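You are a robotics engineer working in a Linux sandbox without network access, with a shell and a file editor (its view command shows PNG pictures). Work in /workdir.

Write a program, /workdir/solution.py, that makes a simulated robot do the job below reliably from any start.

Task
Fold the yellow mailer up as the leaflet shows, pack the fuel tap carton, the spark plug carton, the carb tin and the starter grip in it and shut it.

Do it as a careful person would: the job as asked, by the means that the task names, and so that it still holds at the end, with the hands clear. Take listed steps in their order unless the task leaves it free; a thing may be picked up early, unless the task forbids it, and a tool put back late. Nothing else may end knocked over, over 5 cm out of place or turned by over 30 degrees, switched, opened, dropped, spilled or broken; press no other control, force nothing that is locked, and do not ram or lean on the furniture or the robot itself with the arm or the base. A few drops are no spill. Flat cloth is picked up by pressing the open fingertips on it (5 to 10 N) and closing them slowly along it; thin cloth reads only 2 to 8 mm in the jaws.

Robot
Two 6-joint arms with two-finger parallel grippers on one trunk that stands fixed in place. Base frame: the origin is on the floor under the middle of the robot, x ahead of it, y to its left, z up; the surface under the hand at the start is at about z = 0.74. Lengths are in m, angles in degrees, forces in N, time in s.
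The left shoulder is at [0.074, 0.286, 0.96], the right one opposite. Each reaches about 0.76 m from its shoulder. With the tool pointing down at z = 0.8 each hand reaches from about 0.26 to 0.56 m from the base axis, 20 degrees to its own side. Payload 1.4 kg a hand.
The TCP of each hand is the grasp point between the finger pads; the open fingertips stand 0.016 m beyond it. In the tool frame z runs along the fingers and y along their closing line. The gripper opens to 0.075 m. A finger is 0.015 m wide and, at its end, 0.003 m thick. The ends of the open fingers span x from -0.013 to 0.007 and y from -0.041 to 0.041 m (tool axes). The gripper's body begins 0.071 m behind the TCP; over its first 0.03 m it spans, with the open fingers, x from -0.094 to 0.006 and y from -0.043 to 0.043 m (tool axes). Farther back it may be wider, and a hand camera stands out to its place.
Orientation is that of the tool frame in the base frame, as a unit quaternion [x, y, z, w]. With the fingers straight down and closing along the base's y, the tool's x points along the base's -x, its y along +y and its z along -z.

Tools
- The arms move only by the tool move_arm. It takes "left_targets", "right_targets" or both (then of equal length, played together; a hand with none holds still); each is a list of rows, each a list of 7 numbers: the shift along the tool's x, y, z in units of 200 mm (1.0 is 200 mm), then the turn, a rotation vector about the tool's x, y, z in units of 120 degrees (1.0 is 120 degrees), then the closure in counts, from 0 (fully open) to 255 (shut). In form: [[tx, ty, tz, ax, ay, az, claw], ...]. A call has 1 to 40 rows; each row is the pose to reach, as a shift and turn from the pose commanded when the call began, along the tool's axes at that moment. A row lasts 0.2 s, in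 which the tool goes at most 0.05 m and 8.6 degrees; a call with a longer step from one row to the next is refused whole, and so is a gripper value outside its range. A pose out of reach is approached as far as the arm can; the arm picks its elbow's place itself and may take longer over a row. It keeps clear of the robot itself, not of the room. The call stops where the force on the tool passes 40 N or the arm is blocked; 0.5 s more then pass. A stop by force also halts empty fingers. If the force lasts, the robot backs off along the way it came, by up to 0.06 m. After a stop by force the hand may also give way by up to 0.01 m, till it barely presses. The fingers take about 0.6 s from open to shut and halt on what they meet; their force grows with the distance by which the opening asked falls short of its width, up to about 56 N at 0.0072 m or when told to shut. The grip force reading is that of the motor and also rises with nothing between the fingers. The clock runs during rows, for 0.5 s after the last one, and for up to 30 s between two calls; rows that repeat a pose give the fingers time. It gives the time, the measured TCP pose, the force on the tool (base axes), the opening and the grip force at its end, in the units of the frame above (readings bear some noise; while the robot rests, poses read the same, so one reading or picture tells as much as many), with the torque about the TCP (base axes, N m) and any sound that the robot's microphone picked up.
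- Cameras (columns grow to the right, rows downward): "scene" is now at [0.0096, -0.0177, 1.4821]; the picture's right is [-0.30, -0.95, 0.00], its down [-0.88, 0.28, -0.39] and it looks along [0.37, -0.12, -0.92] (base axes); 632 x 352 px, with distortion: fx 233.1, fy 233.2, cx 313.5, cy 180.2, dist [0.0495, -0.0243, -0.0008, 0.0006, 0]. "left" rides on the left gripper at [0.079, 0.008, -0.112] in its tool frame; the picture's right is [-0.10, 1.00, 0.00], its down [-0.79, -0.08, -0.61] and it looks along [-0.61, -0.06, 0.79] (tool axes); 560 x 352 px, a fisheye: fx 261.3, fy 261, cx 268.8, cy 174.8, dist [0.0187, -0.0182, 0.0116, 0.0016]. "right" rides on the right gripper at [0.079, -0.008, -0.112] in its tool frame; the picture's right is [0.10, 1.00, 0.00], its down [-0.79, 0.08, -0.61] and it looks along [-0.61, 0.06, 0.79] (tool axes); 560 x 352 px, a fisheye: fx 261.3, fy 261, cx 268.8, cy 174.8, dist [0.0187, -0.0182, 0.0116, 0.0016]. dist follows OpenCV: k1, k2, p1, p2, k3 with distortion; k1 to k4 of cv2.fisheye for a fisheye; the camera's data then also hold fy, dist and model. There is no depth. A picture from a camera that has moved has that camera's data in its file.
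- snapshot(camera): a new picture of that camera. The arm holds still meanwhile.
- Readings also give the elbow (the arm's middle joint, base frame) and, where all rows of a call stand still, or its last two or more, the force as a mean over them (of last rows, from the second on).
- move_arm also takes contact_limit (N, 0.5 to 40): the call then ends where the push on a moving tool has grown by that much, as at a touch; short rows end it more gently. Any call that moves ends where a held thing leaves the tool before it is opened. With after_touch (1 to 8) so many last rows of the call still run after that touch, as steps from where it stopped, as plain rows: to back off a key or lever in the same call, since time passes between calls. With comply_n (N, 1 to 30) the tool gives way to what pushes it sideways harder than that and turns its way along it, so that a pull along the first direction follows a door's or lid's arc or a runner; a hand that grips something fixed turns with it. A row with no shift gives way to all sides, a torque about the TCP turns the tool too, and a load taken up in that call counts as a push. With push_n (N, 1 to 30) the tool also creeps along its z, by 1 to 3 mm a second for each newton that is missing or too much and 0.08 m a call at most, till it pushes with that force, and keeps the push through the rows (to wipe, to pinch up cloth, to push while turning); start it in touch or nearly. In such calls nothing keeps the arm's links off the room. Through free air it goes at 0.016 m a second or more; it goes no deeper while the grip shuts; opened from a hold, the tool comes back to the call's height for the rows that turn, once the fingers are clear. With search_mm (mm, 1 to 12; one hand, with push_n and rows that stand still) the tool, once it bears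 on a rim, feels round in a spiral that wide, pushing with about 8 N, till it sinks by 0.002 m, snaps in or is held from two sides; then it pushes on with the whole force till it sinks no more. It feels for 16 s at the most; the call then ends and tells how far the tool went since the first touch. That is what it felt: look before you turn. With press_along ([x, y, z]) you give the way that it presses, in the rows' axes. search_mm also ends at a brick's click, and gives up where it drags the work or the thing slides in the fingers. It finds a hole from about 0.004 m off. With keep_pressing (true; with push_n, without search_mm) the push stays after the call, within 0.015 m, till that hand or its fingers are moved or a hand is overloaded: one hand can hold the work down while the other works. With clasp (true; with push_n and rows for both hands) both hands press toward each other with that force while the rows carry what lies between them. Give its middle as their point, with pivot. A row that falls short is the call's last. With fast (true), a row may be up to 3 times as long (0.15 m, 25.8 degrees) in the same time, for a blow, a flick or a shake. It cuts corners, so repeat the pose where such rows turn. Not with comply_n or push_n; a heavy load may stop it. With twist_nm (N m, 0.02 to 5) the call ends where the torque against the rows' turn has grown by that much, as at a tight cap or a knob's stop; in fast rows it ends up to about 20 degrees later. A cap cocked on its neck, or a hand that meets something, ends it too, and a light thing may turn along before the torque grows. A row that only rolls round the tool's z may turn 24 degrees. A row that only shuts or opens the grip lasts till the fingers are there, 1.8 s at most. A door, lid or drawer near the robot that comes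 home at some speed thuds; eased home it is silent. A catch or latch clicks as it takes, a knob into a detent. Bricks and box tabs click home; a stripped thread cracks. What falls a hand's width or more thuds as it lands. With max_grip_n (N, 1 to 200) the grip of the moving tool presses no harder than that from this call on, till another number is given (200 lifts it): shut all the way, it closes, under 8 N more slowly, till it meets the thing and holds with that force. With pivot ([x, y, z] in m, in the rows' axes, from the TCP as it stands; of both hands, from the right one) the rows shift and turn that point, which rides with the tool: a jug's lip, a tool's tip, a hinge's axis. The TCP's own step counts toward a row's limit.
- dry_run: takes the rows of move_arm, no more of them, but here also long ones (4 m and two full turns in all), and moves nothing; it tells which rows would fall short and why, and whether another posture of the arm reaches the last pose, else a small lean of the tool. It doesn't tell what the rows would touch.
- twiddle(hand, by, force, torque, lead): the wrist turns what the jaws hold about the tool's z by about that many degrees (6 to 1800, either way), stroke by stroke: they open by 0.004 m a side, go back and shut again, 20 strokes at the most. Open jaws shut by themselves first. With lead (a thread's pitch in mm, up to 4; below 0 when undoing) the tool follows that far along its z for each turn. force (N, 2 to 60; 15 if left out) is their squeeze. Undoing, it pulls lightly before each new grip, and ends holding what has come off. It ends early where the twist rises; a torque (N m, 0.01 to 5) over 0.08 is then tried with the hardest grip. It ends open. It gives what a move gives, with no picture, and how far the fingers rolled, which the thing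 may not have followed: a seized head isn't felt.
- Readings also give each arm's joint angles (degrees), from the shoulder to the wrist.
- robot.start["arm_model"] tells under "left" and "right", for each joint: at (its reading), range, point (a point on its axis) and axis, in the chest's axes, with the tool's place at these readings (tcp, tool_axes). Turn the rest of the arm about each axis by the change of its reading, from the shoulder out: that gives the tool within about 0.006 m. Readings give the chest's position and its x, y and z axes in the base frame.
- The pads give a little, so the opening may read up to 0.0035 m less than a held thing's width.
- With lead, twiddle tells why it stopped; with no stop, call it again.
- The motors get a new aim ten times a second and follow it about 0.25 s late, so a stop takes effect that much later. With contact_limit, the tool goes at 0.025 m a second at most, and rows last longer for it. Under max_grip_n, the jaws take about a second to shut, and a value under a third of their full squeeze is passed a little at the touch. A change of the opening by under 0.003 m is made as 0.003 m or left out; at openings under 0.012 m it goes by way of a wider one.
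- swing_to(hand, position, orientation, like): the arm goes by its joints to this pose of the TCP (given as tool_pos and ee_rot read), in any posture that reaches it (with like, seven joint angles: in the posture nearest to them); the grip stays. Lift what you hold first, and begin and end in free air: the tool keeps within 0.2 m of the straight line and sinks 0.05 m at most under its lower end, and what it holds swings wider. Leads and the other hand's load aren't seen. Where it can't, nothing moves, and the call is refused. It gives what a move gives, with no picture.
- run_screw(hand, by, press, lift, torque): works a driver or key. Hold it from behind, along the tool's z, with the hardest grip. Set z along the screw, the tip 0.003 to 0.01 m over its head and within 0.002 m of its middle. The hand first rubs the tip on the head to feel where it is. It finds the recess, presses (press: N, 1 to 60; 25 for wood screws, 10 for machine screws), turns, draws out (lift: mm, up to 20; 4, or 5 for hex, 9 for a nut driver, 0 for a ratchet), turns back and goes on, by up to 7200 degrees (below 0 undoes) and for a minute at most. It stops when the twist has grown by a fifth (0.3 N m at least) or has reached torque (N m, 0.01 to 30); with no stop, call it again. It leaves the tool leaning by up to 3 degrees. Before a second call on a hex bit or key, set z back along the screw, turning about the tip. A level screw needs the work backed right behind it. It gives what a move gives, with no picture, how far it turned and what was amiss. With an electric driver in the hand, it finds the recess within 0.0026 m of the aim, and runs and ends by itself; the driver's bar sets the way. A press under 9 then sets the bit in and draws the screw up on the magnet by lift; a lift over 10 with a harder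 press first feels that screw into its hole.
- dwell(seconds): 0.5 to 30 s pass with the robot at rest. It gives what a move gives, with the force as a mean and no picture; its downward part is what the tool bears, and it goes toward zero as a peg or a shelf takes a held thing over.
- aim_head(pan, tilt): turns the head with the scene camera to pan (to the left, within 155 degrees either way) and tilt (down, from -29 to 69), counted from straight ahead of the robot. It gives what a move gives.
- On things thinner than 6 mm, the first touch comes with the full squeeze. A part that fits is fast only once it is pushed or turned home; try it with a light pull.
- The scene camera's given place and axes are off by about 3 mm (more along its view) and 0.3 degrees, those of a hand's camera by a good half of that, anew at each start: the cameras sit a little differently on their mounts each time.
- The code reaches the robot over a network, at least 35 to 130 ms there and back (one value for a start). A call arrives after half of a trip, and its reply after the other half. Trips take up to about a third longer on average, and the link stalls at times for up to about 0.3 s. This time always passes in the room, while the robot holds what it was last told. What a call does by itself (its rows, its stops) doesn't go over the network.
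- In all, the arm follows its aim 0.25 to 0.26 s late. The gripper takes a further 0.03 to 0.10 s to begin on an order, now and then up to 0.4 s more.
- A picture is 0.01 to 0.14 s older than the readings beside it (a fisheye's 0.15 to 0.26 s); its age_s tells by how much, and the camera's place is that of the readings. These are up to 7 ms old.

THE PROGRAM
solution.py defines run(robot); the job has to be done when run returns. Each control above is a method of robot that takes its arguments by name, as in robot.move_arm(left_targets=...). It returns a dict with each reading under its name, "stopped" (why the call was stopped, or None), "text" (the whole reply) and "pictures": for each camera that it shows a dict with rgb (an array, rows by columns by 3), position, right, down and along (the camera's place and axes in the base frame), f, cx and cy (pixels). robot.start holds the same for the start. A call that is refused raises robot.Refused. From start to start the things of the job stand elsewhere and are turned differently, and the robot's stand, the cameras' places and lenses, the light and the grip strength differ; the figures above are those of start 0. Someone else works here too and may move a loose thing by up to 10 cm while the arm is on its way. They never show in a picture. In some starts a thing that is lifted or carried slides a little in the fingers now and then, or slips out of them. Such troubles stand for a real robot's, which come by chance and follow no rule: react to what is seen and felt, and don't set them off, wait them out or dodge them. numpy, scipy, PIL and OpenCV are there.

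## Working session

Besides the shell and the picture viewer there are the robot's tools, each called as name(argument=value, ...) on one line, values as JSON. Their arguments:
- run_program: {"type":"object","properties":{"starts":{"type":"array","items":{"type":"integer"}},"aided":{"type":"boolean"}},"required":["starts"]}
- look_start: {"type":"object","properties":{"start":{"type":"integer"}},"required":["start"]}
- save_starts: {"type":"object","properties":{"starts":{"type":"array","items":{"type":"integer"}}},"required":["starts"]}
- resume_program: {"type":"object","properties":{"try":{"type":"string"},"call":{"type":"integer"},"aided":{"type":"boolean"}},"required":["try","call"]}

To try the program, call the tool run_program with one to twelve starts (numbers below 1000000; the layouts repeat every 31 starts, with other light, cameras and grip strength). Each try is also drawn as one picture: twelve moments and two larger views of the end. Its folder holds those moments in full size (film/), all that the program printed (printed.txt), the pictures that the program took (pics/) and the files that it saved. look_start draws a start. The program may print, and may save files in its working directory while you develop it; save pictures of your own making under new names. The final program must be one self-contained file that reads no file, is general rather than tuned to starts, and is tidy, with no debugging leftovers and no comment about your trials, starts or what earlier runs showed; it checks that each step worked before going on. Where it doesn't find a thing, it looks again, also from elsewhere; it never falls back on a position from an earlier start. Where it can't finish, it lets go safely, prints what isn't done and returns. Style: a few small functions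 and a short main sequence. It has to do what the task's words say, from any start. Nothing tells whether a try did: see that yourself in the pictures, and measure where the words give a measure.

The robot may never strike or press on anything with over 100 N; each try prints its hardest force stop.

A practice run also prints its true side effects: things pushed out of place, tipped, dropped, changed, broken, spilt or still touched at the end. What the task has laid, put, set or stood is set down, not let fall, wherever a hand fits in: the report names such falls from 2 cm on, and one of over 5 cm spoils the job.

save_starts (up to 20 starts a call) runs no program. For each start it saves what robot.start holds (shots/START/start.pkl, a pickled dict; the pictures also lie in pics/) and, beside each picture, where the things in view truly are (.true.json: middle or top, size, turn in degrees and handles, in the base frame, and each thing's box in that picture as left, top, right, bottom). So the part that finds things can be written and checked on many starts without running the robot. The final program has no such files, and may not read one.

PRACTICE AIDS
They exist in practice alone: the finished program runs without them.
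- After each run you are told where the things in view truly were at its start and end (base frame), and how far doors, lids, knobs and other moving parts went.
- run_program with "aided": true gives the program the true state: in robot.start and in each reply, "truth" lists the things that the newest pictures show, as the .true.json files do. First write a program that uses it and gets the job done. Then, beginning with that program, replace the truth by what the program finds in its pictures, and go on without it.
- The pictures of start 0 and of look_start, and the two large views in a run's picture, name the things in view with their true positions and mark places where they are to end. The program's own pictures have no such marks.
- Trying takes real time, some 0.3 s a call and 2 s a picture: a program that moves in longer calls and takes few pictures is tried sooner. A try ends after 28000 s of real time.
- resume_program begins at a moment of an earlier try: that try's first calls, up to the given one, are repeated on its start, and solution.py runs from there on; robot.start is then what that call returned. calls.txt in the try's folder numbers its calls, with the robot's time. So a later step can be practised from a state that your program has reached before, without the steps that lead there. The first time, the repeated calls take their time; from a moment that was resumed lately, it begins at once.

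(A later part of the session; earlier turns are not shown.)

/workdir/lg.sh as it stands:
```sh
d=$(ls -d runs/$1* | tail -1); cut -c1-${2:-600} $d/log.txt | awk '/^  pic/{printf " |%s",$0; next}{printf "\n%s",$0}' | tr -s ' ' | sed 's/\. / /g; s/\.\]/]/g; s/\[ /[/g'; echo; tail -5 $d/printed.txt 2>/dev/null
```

```bash
cd /workdir && sh lg.sh 055
```

```text
277 L [13 -10 115] e [-1.2 -0.1 -7.1] F [2.5 0.5 1.4] w 0.0
278 R [-67 -5 151] e [-4.4 0.6 0.7] F [-0.1 -0.2 0.6] w 0.0 | pic0 lid=55 tuck=54
280 L [12 -10 114] e [-3.6 -1.1 -10 ] F [1.6 1.1 2 ] w 0.0
280 R [-63 -5 128] e [-3.3 2.3 2.7] F [-0.9 -0.2 0.8] w 0.0 | pic1 box[-3 0 0 1 0] tuck=55 lid=58
282 L [12 -10 114] e [-12.2 -2 -12.3] F [0.9 0.6 1.1] w 0.0
282 R [-55 -5 119] e [-0.9 2.1 4.5] F [-1.6 -1.2 1.7] w 0.0 | pic2 lid=63
284 L [11 -10 112] e [-23.8 -3.9 -18.7] F [-1.2 -1.3 1.1] w 0.0
284 R [-48 -5 110] e [12.6 -0.5 13.6] F [-0.7 -0.5 0.3] w 0.0 | pic3 box[-1 1 0 2 0] lid=72 tuck=54
286 L [6 -10 106] e [-23 -3.9 -17.2] F [2.3 1.5 1.2] w 0.0
286 R [-51 -5 97] e [14.7 1.2 15.7] F [0.5 -0.3 -0.2] w 0.0 | pic4 box[-3 2 0 2 0] lid=75
288 L [1 -10 97] e [-24 -4.2 -16.4] F [1.4 -0.1 2.9] w 0.0
288 R [-55 -5 80] e [15.3 0.7 15.1] F [-1.1 -0.6 0.6] w 0.0 | pic5 box[-7 4 0 2 0] lid=80
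290 L [0 -10 96] e [-20.3 -5.9 -17.9] F [-1 -0.4 1.6] w 0.0
290 R [-75 -5 87] e [-4.9 1.1 -2.8] F [-0.5 0.2 0.7] w 0.0 | pic6 box[-8 4 0 2 0] lid=82
293 L [-6 -10 70] e [-5.7 -2.7 -4 ] F [-1.3 -1.5 15.4] w 0.0 | pic7 box[14 -3 0 13 0] lid=87 front=91 Lw=89 tuck=42
296 L [8 -10 140] e [-5 1.6 -10.2] F [3.3 1.1 -1.5] w 0.0 | pic8 box[15 -5 0 13 0] lid=55 tuck=43 | pic9 box[15 -5 0 13 0]
== stage 23 s_shut done at call 300
```

```bash
cd /workdir && ls && wc -l src/*.py
```

```text
__pycache__
cal.pkl
cal1.py
cal2.py
cal3.py
cal4.py
cam.py
chk.py
crop.py
dry.py
fitarm.py
guard.py
guard2.py
guardD.pkl
kin.py
lg.sh
lib0.py
log.txt
m.py
m_walls.py
mk.sh
mont.py
opt.py
pics
runs
shots
solution.py
src
start0
t.py
t0.py
t1.py
top.py
up.py
v
   57 src/a_geom.py
  136 src/b_arm.py
   41 src/c_box.py
  108 src/d_rig.py
   85 src/dev.py
    1 src/dev_err.py
  428 total
```

```bash
cd /workdir && cat src/a_geom.py src/b_arm.py src/c_box.py
```

```text
import re
from collections import namedtuple

import cv2
import numpy as np
from scipy import ndimage
from scipy.spatial.transform import Rotation

# Lengths are in mm and angles in degrees; a pose is a 4x4 matrix.
EX, EY, EZ = np.eye(3)
SIDE = {'left': 1, 'right': -1}


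def unit(v):
    v = np.asarray(v, float)
    return v / (np.linalg.norm(v, axis=-1, keepdims=True) + 1e-12)


def frame(rot=np.eye(3), at=(0, 0, 0)):
    pose = np.eye(4)
    pose[:3, :3], pose[:3, 3] = rot, at
    return pose


def shift(x=0, y=0, z=0):
    return frame(at=(x, y, z))


def turn(axis, angle, about=(0, 0, 0)):
    rot = cv2.Rodrigues(np.asarray(axis, float) * np.radians(angle))[0]
    return frame(rot, about - rot @ np.asarray(about, float))


def inv(pose):
    return frame(pose[:3, :3].T, -pose[:3, :3].T @ pose[:3, 3])


def apply(pose, points):
    return np.asarray(points, float) @ pose[:3, :3].T + pose[:3, 3]


def rotvec(rot):
    return Rotation.from_matrix(rot).as_rotvec(degrees=True)


def gap(a, b):
    """Shift and turn (a rotation vector) that take pose a to pose b."""
    return np.r_[b[:3, 3] - a[:3, 3], rotvec(b[:3, :3] @ a[:3, :3].T)]


def nudge(pose, step):
    return frame(turn(step[3:], 1)[:3, :3] @ pose[:3, :3], pose[:3, 3] + step[:3])


def twist(axis, about, at):
    """What one degree about an axis does to a pose at a point."""
    return np.r_[np.radians(np.cross(axis, at - about)), axis]


class Arm:
    """One arm's kinematics, and a model of how its true pose differs from its readings."""
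    JOINTS = [0, 1, 3, 4, 5, 6]
    MIDDLE = np.array([30, 40, 90, 40, 90, 0])
    # Expected size of: joint offsets, joint gains, sag per N m, base tilt, base shift, camera shift, camera turn.
    SPREAD = np.r_[0.7, 1.5, 1.5, 4, 1.5, 1.5, [0.5] * 6, 0.1, 0.15, 0.6, 0.6, 0.5, 1, 12, 4, 4, [1.5] * 3, [0.25] * 3]

    def __init__(self, start, name):
        model, chest = start['arm_model'][name], np.array(start['chest position'])
        self.name, self.side = name, SIDE[name]
        self.at, self.range, self.axes = (np.array(model[k])[self.JOINTS] for k in ('at', 'range', 'axis'))
        self.axes = unit(self.axes)
        self.points = 1000 * (np.array(model['point'])[self.JOINTS] + chest)
        self.home = frame(Rotation.from_matrix(np.transpose(model['tool_axes'])).as_matrix(), 1000 * (model['tcp'] + chest))
        self.error = np.zeros(len(self.SPREAD))
        self.read(start)
        self.set_aim((self.q, np.zeros(3), self.width))
        self.mount = inv(self.reading) @ camera_pose(start['pictures'][name])

    def read(self, reply):
        name = self.name
        self.reading = frame(Rotation.from_quat(reply[name + '_ee_rot']).as_matrix(), 1000 * np.array(reply[name + '_tool_pos']))
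        self.q = self.solve(self.reading, np.array(reply[name + '_joint angles'])[self.JOINTS], self.nominal)[0]
        self.width, self.force = 1000 * reply[name + '_grip_width'], np.array(reply[name + '_force'])

    def nominal(self, q):
        """The tool's pose at these joint angles, with each joint's place and axis."""
        pose, points, axes = np.eye(4), [], []
        for point, axis, angle in zip(self.points, self.axes, q - self.at):
            points.append(apply(pose, point))
            axes.append(pose[:3, :3] @ axis)
            pose = pose @ turn(axis, angle, point)
        return pose @ self.home, np.array(points), np.array(axes)

    def joint_terms(self, q):
        """How each offset, gain and sag coefficient enters the joint angles."""
        tool, points, axes = self.nominal(q)
        masses = np.array([1.4, 1.0, 0.8, 0.7])
        centres = np.array([points[1:3].mean(0), points[2:4].mean(0), points[3::2].mean(0), apply(tool, [0, 0, -110])])
        torque = [np.cross(masses[i:] @ (centres[i:] - points[i + 1]), -0.0098 * EZ) @ axes[i + 1] for i in range(4)]
        return np.c_[np.eye(6), np.diag((q - self.MIDDLE) / 57), np.eye(6)[:, 1:5] * torque]

    def actual(self, q):
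        """Like nominal, for where the arm truly is at these readings."""
        error = self.error
        tool, points, axes = self.nominal(q + self.joint_terms(q) @ error[:16])
        base = shift(*error[18:21]) @ turn([*error[16:18], 0], 1, self.points[0])
        return base @ tool, apply(base, points), axes @ base[:3, :3].T

    def camera(self, q):
        """The hand camera's true pose, and its change with each term of the error."""
        tool, points, axes = self.actual(q)
        pose = tool @ self.mount @ nudge(np.eye(4), self.error[21:])
        at, rot = pose[:3, 3], pose[:3, :3]
        joints = np.array([twist(a, p, at) for a, p in zip(axes, points)]).T
        return pose, np.c_[joints @ self.joint_terms(q), twist(EX, points[0], at), twist(EY, points[0], at),
                           np.eye(6)[:, :3], np.kron(np.eye(2), rot)]

    def solve(self, pose, q, forward):
        """Joint angles near q that give this pose, and by how much they miss it."""
        weight = np.array([1, 1, 1, 3, 3, 3])
        for _ in range(40):
            tool, points, axes = forward(q)
            miss = gap(tool, pose) * weight
            if np.linalg.norm(miss) < 0.03:
                break
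            jac = np.c_[np.radians(np.cross(axes, tool[:3, 3] - points)), axes].T * weight[:, None]
            step = jac.T @ np.linalg.solve(jac @ jac.T + 0.01 * np.eye(6), miss)
            q = np.clip(q + step * min(1, 25 / np.abs(step).max()), *self.range.T)
        return q, np.linalg.norm(miss)

    def tips(self, q):
        return self.actual(q)[0] @ shift(z=16)

    def reach(self, tips, q):
        """Joint angles near q that truly bring the fingertips to this pose."""
        q, miss = self.solve(tips @ shift(z=-16), q, self.actual)
        if miss > 1:
            raise Trouble(f'the {self.name} hand cannot reach {tips[:3, 3].round()}')
        return q

    def pressing(self, q, force):
        """The pose to command so that the soft joints push with this force at q."""
        tool, points, axes = self.actual(q)
        torque = np.cross(axes, apply(tool, [0, 0, 16]) - points) @ force / 1000
        return self.nominal(q + np.degrees(torque / STIFFNESS))[0]

    def load(self):
        """The force with which the fingertips push now, from how far the soft joints trail their command."""
        tool, points, axes = self.actual(self.q)
        lever = np.cross(axes, apply(tool, [0, 0, 16]) - points) / 1000
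        return self.aim[1] + np.linalg.solve(lever.T / STIFFNESS @ lever, self.tips(self.aim[0])[:3, 3] - self.tips(self.q)[:3, 3]) / 1000

    def set_aim(self, aim):
        self.aim, self.command = aim, self.pressing(*aim[:2])

    def targets(self, aims):
        """The rows of move_arm for these aims."""
        steps = [(inv(self.command) @ self.pressing(q, force), opening) for q, force, opening in aims]
        return [np.r_[step[:3, 3] / 200, rotvec(step[:3, :3]) / 120, np.clip(255 - 3.4 * opening, 0, 255)].tolist()
                for step, opening in steps]

    # Balls (x, y, z, radius) that outline a finger, half of the hand, the wrist and the forearm.
    BALLS = [np.array(b, float) for b in (
        [(8, 5, 14, 4), (4, 14, -5, 5), (8, 17, -36, 9), (-27, 13, -23, 6), (-62, 26, -53, 8), (4, 22, -64, 11), (-93, 19, -72, 9)],
        [(-88, 29, -97, 9), (-6, 44, -91, 8), (-50, 36, -110, 12), (-43, 0, -140, 28), (-44, 0, -175, 33),
         (104, 6, -120, 9), (90, 6, -136, 11), (80, 8, -112, 10), (48, 0, -108, 11)],
        [(73, -12, -3, 24), (68, -12, 32, 23), (2, 16, 56, 34), (9, -17, 54, 36), (-64, 6, -5, 26)],
        [(-20, 0, 13, 44), (18, 0, 50, 35), (12, 0, 100, 37), (20, 0, 150, 35), (20, 0, 200, 35)])]

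    def outline(self, joints, opening):
        """Balls that outline the hand, wrist and forearm, from the result of nominal or actual."""
        tool, points, axes = joints
        wrist, mirror = apply(tool, [-44, 0, -166]), np.diag([1, -1, 1, 1])
        back, fore = unit(points[3] - wrist), unit(points[2] - points[3])
        finger = shift(0, opening / 2)
        frames = [(tool @ finger, 0), (tool @ mirror @ finger, 0), (tool, 1), (tool @ mirror, 1),
                  (frame(np.c_[axes[4], axes[3], back], wrist), 2), (frame(np.c_[np.cross(axes[3], fore), axes[3], fore], points[3]), 3)]
        return np.vstack([np.c_[apply(f, self.BALLS[i][:, :3]), self.BALLS[i][:, 3]] for f, i in frames])


def apart(a, b):
    """The clearance between two sets of balls."""
    return (np.linalg.norm(a[:, None, :3] - b[:, :3], axis=2) - a[:, 3:] - b[:, 3]).min()


def off_stand(balls):
    """The clearance between balls and the beam that the arms stand on."""
    return (np.hypot(np.maximum(balls[:, 0] - 152, 0), balls[:, 2] - np.clip(balls[:, 2], 797, 863)) - balls[:, 3]).min()


def camera_pose(picture):
    axes = np.transpose([picture[k] for k in ('right', 'down', 'along')])
    return frame(Rotation.from_matrix(axes).as_matrix(), 1000 * np.asarray(picture['position']))


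def mirrored(points):
    return [(x, -y) for x, y in points[::-1]]


def blank_panels():
    """Each panel's parent, a point on its crease, the way it extends from there, and its outline, in the flat blank.

    The blank's x runs from the front wall to the lid and its y to the left; side is 1 (left) or -1 (right).
    """
    def whole(half):
        return half + mirrored(half)

    panels = {'base': (None, None, None, whole([(66.5, 108.2), (-66.5, 108.2)])),
              'front': ('base', (-66.5, 0), -EX, whole([(-66.5, 104.9), (-129.5, 104.9), (-129.5, 12), (-121, 8.5), (-117.5, 0.1)])),
              'back': ('base', (66.5, 0), EX, whole([(129.5, 104.9), (66.5, 104.9)])),
              'lid': ('back', (129.5, 0), EX, whole([(259.5, 97.4), (129.5, 97.4)])),
              'tuck': ('lid', (259.5, 0), EX, whole([(316.5, 74.5), (311.2, 87.2), (298.5, 92.5), (259.5, 92.5)]))}
    ear = [(126, 104.9), (126, 143), (110, 167.2), (74, 167.2), (70, 163), (70, 104.9)]
    inner = [(63.5, 178.1), (60.5, 238.3), (-60.5, 238.3), (-63.5, 178.1)]
    wing = [(255, 97.4), (235, 151.5), (183, 151.5), (150, 128), (135, 110), (131, 97.4)]
    for side in (1, -1):
        for name, parent, crease, outline in (
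                ('front ear', 'front', 104.9, [(-x, y) for x, y in ear[::-1]]), ('back ear', 'back', 104.9, ear),
                ('outer', 'base', 108.2, [(67, 108.2), (67, 171.2), (-67, 171.2), (-67, 108.2)]),
                ('top', ('outer', side), 171.2, [(65, 171.2), (65, 178.1), (-65, 178.1), (-65, 171.2)]),
                ('inner', ('top', side), 178.1, inner), ('wing', 'lid', 97.4, wing)):
            panels[name, side] = (parent, (0, side * crease), side * EY, outline if side > 0 else mirrored(outline))
    return panels


PANELS = blank_panels()


def panel_poses(angles):
    """Where each panel of the flat blank goes when the creases stand at these angles."""
    poses = {'base': np.eye(4)}
    for name, (parent, crease, way, _) in list(PANELS.items())[1:]:
        poses[name] = poses[parent] @ turn(np.cross(way, EZ), angles.get(name, 0), (*crease, 1.5))
    return poses
```

```bash
cd /workdir && cat src/d_rig.py src/dev_err.py src/dev.py
```

```text
MIRROR = np.diag([1., -1, 1, 1])
STIFFNESS = np.array([80, 80, 80, 10, 10, 10])
TABLE = shift(z=740)
Tip = namedtuple('Tip', 'pose opening force')


def tip(x, y, z, yaw=0, pitch=0, lean=0, opening=0, finger=0, force=(0, 0, 0)):
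    """A way point of the right hand's fingertips; the left hand takes its mirror image.

    Pitch points the fingers away from the camera's side, lean towards +y. With finger (-1 or 1) the place is that of
    one open finger. Force (N) is what the tips are to push with.
    """
    pose = shift(x, y, z) @ turn(EZ, yaw) @ turn(EX, lean) @ turn(EY, 180 - pitch) @ shift(0, -finger * opening / 2)
    return Tip(pose, opening, np.array(force, float))


class Trouble(Exception):
    """A step did not work."""


class Rig:
    """Moves the two arms through way points."""

    def __init__(self, robot):
        self.robot = robot
        self.arms = {side: Arm(robot.start, name) for name, side in SIDE.items()}
        self.box = TABLE
        self.angles = {}

    def place(self, side, point, base):
        """A way point in the robot's frame."""
        if side > 0:
            point = Tip(MIRROR @ point.pose @ MIRROR, point.opening, point.force * [1, -1, 1])
        return Tip(base @ point.pose, point.opening, base[:3, :3] @ point.force)

    def plan(self, ways, pace, straight):
        """For each row, each arm's joint angles, force and opening."""
        last = {side: self.arms[side].aim for side in ways}
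        rows = []
        for points in zip(*ways.values()):
            goals = dict(zip(ways, points))
            ends = {side: self.arms[side].reach(goals[side].pose, last[side][0]) for side in ways}
            starts = {side: self.arms[side].tips(last[side][0]) for side in ways}
            count = 1
            for side, goal in goals.items():
                step = gap(starts[side], goal.pose)
                count = max(count, np.linalg.norm(step[:3]) / pace, np.linalg.norm(step[3:]) / min(6, pace),
                            np.abs(ends[side] - last[side][0]).max() / 6, np.linalg.norm(goal.force - last[side][1]) * 4 / pace)
            for share in np.linspace(0, 1, int(np.ceil(count)) + 1)[1:]:
                row = {}
                for side, goal in goals.items():
                    q, force, opening = (a + (b - a) * share for a, b in zip(last[side], (ends[side], goal.force, goal.opening)))
                    if straight:
                        q = self.arms[side].reach(nudge(starts[side], gap(starts[side], goal.pose) * share), q)
                    row[side] = q, force, opening
                rows.append(row)
            last = rows[-1]
        return rows

    def play(self, rows, **options):
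        """Sends the rows; tells whether they ran to their end. Card that slides out of the jaws is no reason to stop."""
        while rows:
            part = rows[:40]
            targets = {self.arms[side].name + '_targets': self.arms[side].targets([row[side] for row in part]) for side in part[0]}
            reply = self.reply = self.robot.move_arm(**targets, **options)
            stop = reply['stopped'] or ''
            at = re.search(r'row (\d+)', stop)
            done = min(int(at[1]), len(part)) if at else len(part)
            aims = {side: part[done - 1].get(side, arm.aim) for side, arm in self.arms.items()}
            for side, arm in self.arms.items():
                arm.read(reply)
                arm.set_aim((arm.q, np.zeros(3), aims[side][2]) if stop else aims[side])
            if stop and 'left the tool' not in stop:
                return False
            if stop:
                self.play([{side: [a + (b - a) * share for a, b in zip(arm.aim, aims[side])] for side, arm in self.arms.items()}
                           for share in (0.25, 0.5, 0.75, 1)])
            rows = rows[done:]
        return True

    def move(self, ways, pace=8, base=None, straight=True, **options):
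        """Takes the hands (a dict by side) through their way points, at pace mm a row."""
        base = self.box if base is None else base
        ways = {side: [self.place(side, point, base) for point in way] for side, way in ways.items()}
        return self.play(self.plan(ways, pace, straight), **options)

    def go(self, side, *way, **options):
        return self.move({side: way}, **options)

    def load(self, side):
        """The hand's push in the box's frame, mirrored for the left hand."""
        return self.arms[side].load() @ self.box[:3, :3] * [1, -side, 1]

    def travel(self, side, *way, **options):
        return self.move({side: way}, pace=30, straight=False, **options)

    def where(self, side):
        """The fingertips' place in the box's frame, mirrored for the left hand."""
        arm = self.arms[side]
        return (inv(self.box) @ arm.tips(arm.q))[:3, 3] * [1, -side, 1]

    def aim(self, side):
        """The way point that this hand was last sent to."""
        arm = self.arms[side]
        q, force, opening = arm.aim
        return self.place(side, Tip(inv(self.box) @ arm.tips(q), opening, force @ self.box[:3, :3]), np.eye(4))
ERR={20: {'left': [-0.363, 1.741, -0.611, 4.836, -0.437, -1.074, -0.197, -0.199, -0.599, -0.525, 0.012, 0.044, -0.039, -0.023, 0.473, 0.313, 0.376, -1.437, 14.412, 0.929, -4.901, 1.42, 0.382, -0.711, -0.086, 0.122, 0.025], 'right': [-0.007, 1.186, -0.145, 2.015, -0.529, 0.012, -0.455, -0.216, -0.285, -0.372, -0.144, -0.128, -0.013, 0.018, 0.169, 0.14, -0.117, -0.658, 7.625, -3.625, 0.203, -0.15, 0.158, -2.165, 0.121, 0.183, 0.157]}, 23: {'left': [-0.454, -0.418, 0.024, -4.423, -1.428, -1.36, -0.53, 0.115, -0.149, -0.242, 0.026, -0.035, 0.006, 0.047, 0.184, 0.109, 0.139, -0.415, -20.188, 2.0, -1.096, 0.161, 0.886,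 -1.298, -0.012, -0.16, -0.089], 'right': [-0.001, -0.471, 0.784, 0.02, -0.179, -1.172, 0.344, 0.294, -0.211, -0.277, -0.706, 0.029, 0.027, 0.161, 0.356, 0.112, 0.108, -1.197, 4.444, 3.448, -0.814, 0.23, -1.44, 0.582, -0.181, 0.131, 0.045]}}


import pickle,glob,os
_LOG=open('log.txt','w')
def log(*a): print(*a,file=_LOG,flush=True)
np.set_printoptions(precision=1,suppress=True,linewidth=200)
TN={'front wall':'front','back wall':'back','lid':'lid','tuck flap':'tuck'}
for _n,_s in SIDE.items():
    for _a,_b in (('front ear','front ear'),('back ear','back ear'),('outer wall','outer'),('wall top','top'),('inner wall','inner'),('lid wing','wing')): TN[_n+' '+_a]=(_b,_s)
def sh(n): return n if isinstance(n,str) else 'LR'[n[1]<0]+{'front ear':'Fe','back ear':'Be'}.get(n[0],n[0][0])
class Count:
    def __init__(s,r,n=0): s.r=r; s.n=n; s.start=r.start; s.Refused=r.Refused; s.t=0
    def __getattr__(s,k):
        def f(**kw):
            s.n+=1; r=getattr(s.r,k)(**kw); s.t=r.get('time',s.t)
            for l in r.get('text','').split('\n'):
                if any(w in l for w in ('click','thud','crack','out of reach','as far as','left the tool')): log('   TEXT',l[-150:])
            return r
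        return f
def true_state(truth):
    T={t['name'][14:]:t for t in truth if t['name'].startswith('yellow mailer')}
    ang={TN[n]:t['now'] for n,t in T.items() if n in TN}
    def incl(n):
        a=np.array(T[n]['axis']); a*=np.sign(a[2]) or 1; return np.degrees(np.arctan2(a[2],np.hypot(*a[:2])*np.sign(a[0])))
    if '' in T and T['']['tilt']<3:
        for n in T:
            if 'back ear' in n and 'back' not in ang: ang['back']=incl(n)
            if 'front ear' in n and 'front' not in ang: ang['front']=180-incl(n) if incl(n)>1 else 0
        for n in T:
            if 'wing' in n and 'back' in ang and 'lid' not in ang: ang['lid']=incl(n)-ang['back']
    box=None
    if '' in T: t=T['']; box=shift(1000*t['centre'][0],1000*t['centre'][1],740)@turn(EZ,t['yaw']+90)
    return box,ang,T
class DevRig(Rig):
    quiet=False; npic=0
    def move(s,ways,**kw):
        ok=Rig.move(s,ways,**kw)
        if not ok:
            log('STOP',s.reply['stopped'][:400],*[(s.where(k),s.arms[k].force,s.arms[k].width,s.arms[k].q) for k in ways])
            if 'contact_limit' not in kw and 'left the tool' not in s.reply['stopped']: s.snap('scene'); raise Trouble('stopped')
        if kw.get('straight',True) and not s.quiet:
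            for side,w in ways.items():
                a=s.arms[side]; T=s.place(side,w[-1],s.box if kw.get('base') is None else kw['base']).pose; m=[1,-side,1]
                log(s.robot.n,'LR'[side<0],w[-1].pose[:3,3].round(),'e',(a.tips(a.q)-T)[:3,3]@s.box[:3,:3]*m,'F',a.force@s.box[:3,:3]*m,'w',round(a.width,1))
        return ok
    def play(s,rows,**kw):
        near=np.array([999.,999])
        for row in rows:
            O=[a.outline(a.nominal(row.get(k,a.aim)[0]),row.get(k,a.aim)[2]) for k,a in s.arms.items()]
            near=np.minimum(near,(apart(*O),min(map(off_stand,O))))
        if near.min()<20: log('   near',near)
        if near.min()<2: raise Trouble('too near')
        return Rig.play(s,rows,**kw)
    def snap(s,cam='scene',setbox=False):
        cam={1:'left',-1:'right'}.get(cam,cam)
        r=s.robot.snapshot(camera=cam); box,ang,T=true_state(r['truth']); o=''; s.truth=r['truth']
        if box is not None:
            B=inv(s.box)@box; e=np.r_[B[:2,3],1000*T['']['centre'][2]-741,rotvec(B[:3,:3])[2],T['']['tilt']]
            if np.abs(e).max()>1.4: o=f'box{e.round()}'
            if setbox: s.box=box
        s.angles.update(ang)
        log(f'  pic{s.npic}',o,*[f"{sh(n)}={round(a)}" for n,a in ang.items() if abs(a)>0.7 and (n not in s.said or abs(s.said[n]-a)>0.9)],*[f"{sh(n)}=0" for n,a in ang.items() if abs(a)<=0.7 and abs(s.said.get(n,0))>2]); s.npic+=1
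        s.said.update({n:a for n,a in ang.items() if abs(s.said.get(n,99)-a)>0.9})
        PICS.append(dict(cam=cam,pic=r['pictures'][cam],truth=r['truth'],q={k:a.q for k,a in s.arms.items()},w={k:a.width for k,a in s.arms.items()},box=s.box,angles=dict(s.angles)))
        return r
PICS=[]
def dev_run(robot,stages,start=20):
    "stages: list of functions; state is saved after each so that resume_program can go on"
    if 'arm_model' in robot.start and robot.start['time']<0.01:
        rig=DevRig(Count(robot)); first=0; rig.said={}
        for a in rig.arms.values(): a.error=np.array(ERR[start][a.name])
        rig.box=true_state(robot.start['truth'])[0]
    else:
        S=[s for f in sorted(glob.glob('/workdir/runs/*/states.pkl')) for s in pickle.load(open(f,'rb')) if abs(s['t']-robot.start['time'])<0.02][-1]
        rig=DevRig.__new__(DevRig); rig.__dict__.update(S['rig']); rig.robot=Count(robot,S['n']); first=S['stage']; rig.arms={}; rig.npic=0
        for k,d in S['arms'].items(): rig.arms[k]=a=Arm.__new__(Arm); a.__dict__.update(d)
    states=[]
    try:
        for i,f in list(enumerate(stages))[first:]:
            f(rig); r=rig.robot.dwell(seconds=0.5)
            log(f'== stage {i} {f.__name__} done at call {rig.robot.n}')
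            states.append(pickle.loads(pickle.dumps(dict(t=r['time'],n=rig.robot.n,stage=i+1,rig={k:v for k,v in rig.__dict__.items() if k not in('robot','arms','reply')},arms={k:a.__dict__ for k,a in rig.arms.items()}))))
    except Trouble as e: log('TROUBLE',e)
    finally:
        pickle.dump(states,open('states.pkl','wb')); pickle.dump(PICS,open('pics.pkl','wb'))
```

```bash
cd /workdir && cat src/m.py
```

```text
cat: src/m.py: No such file or directory
```

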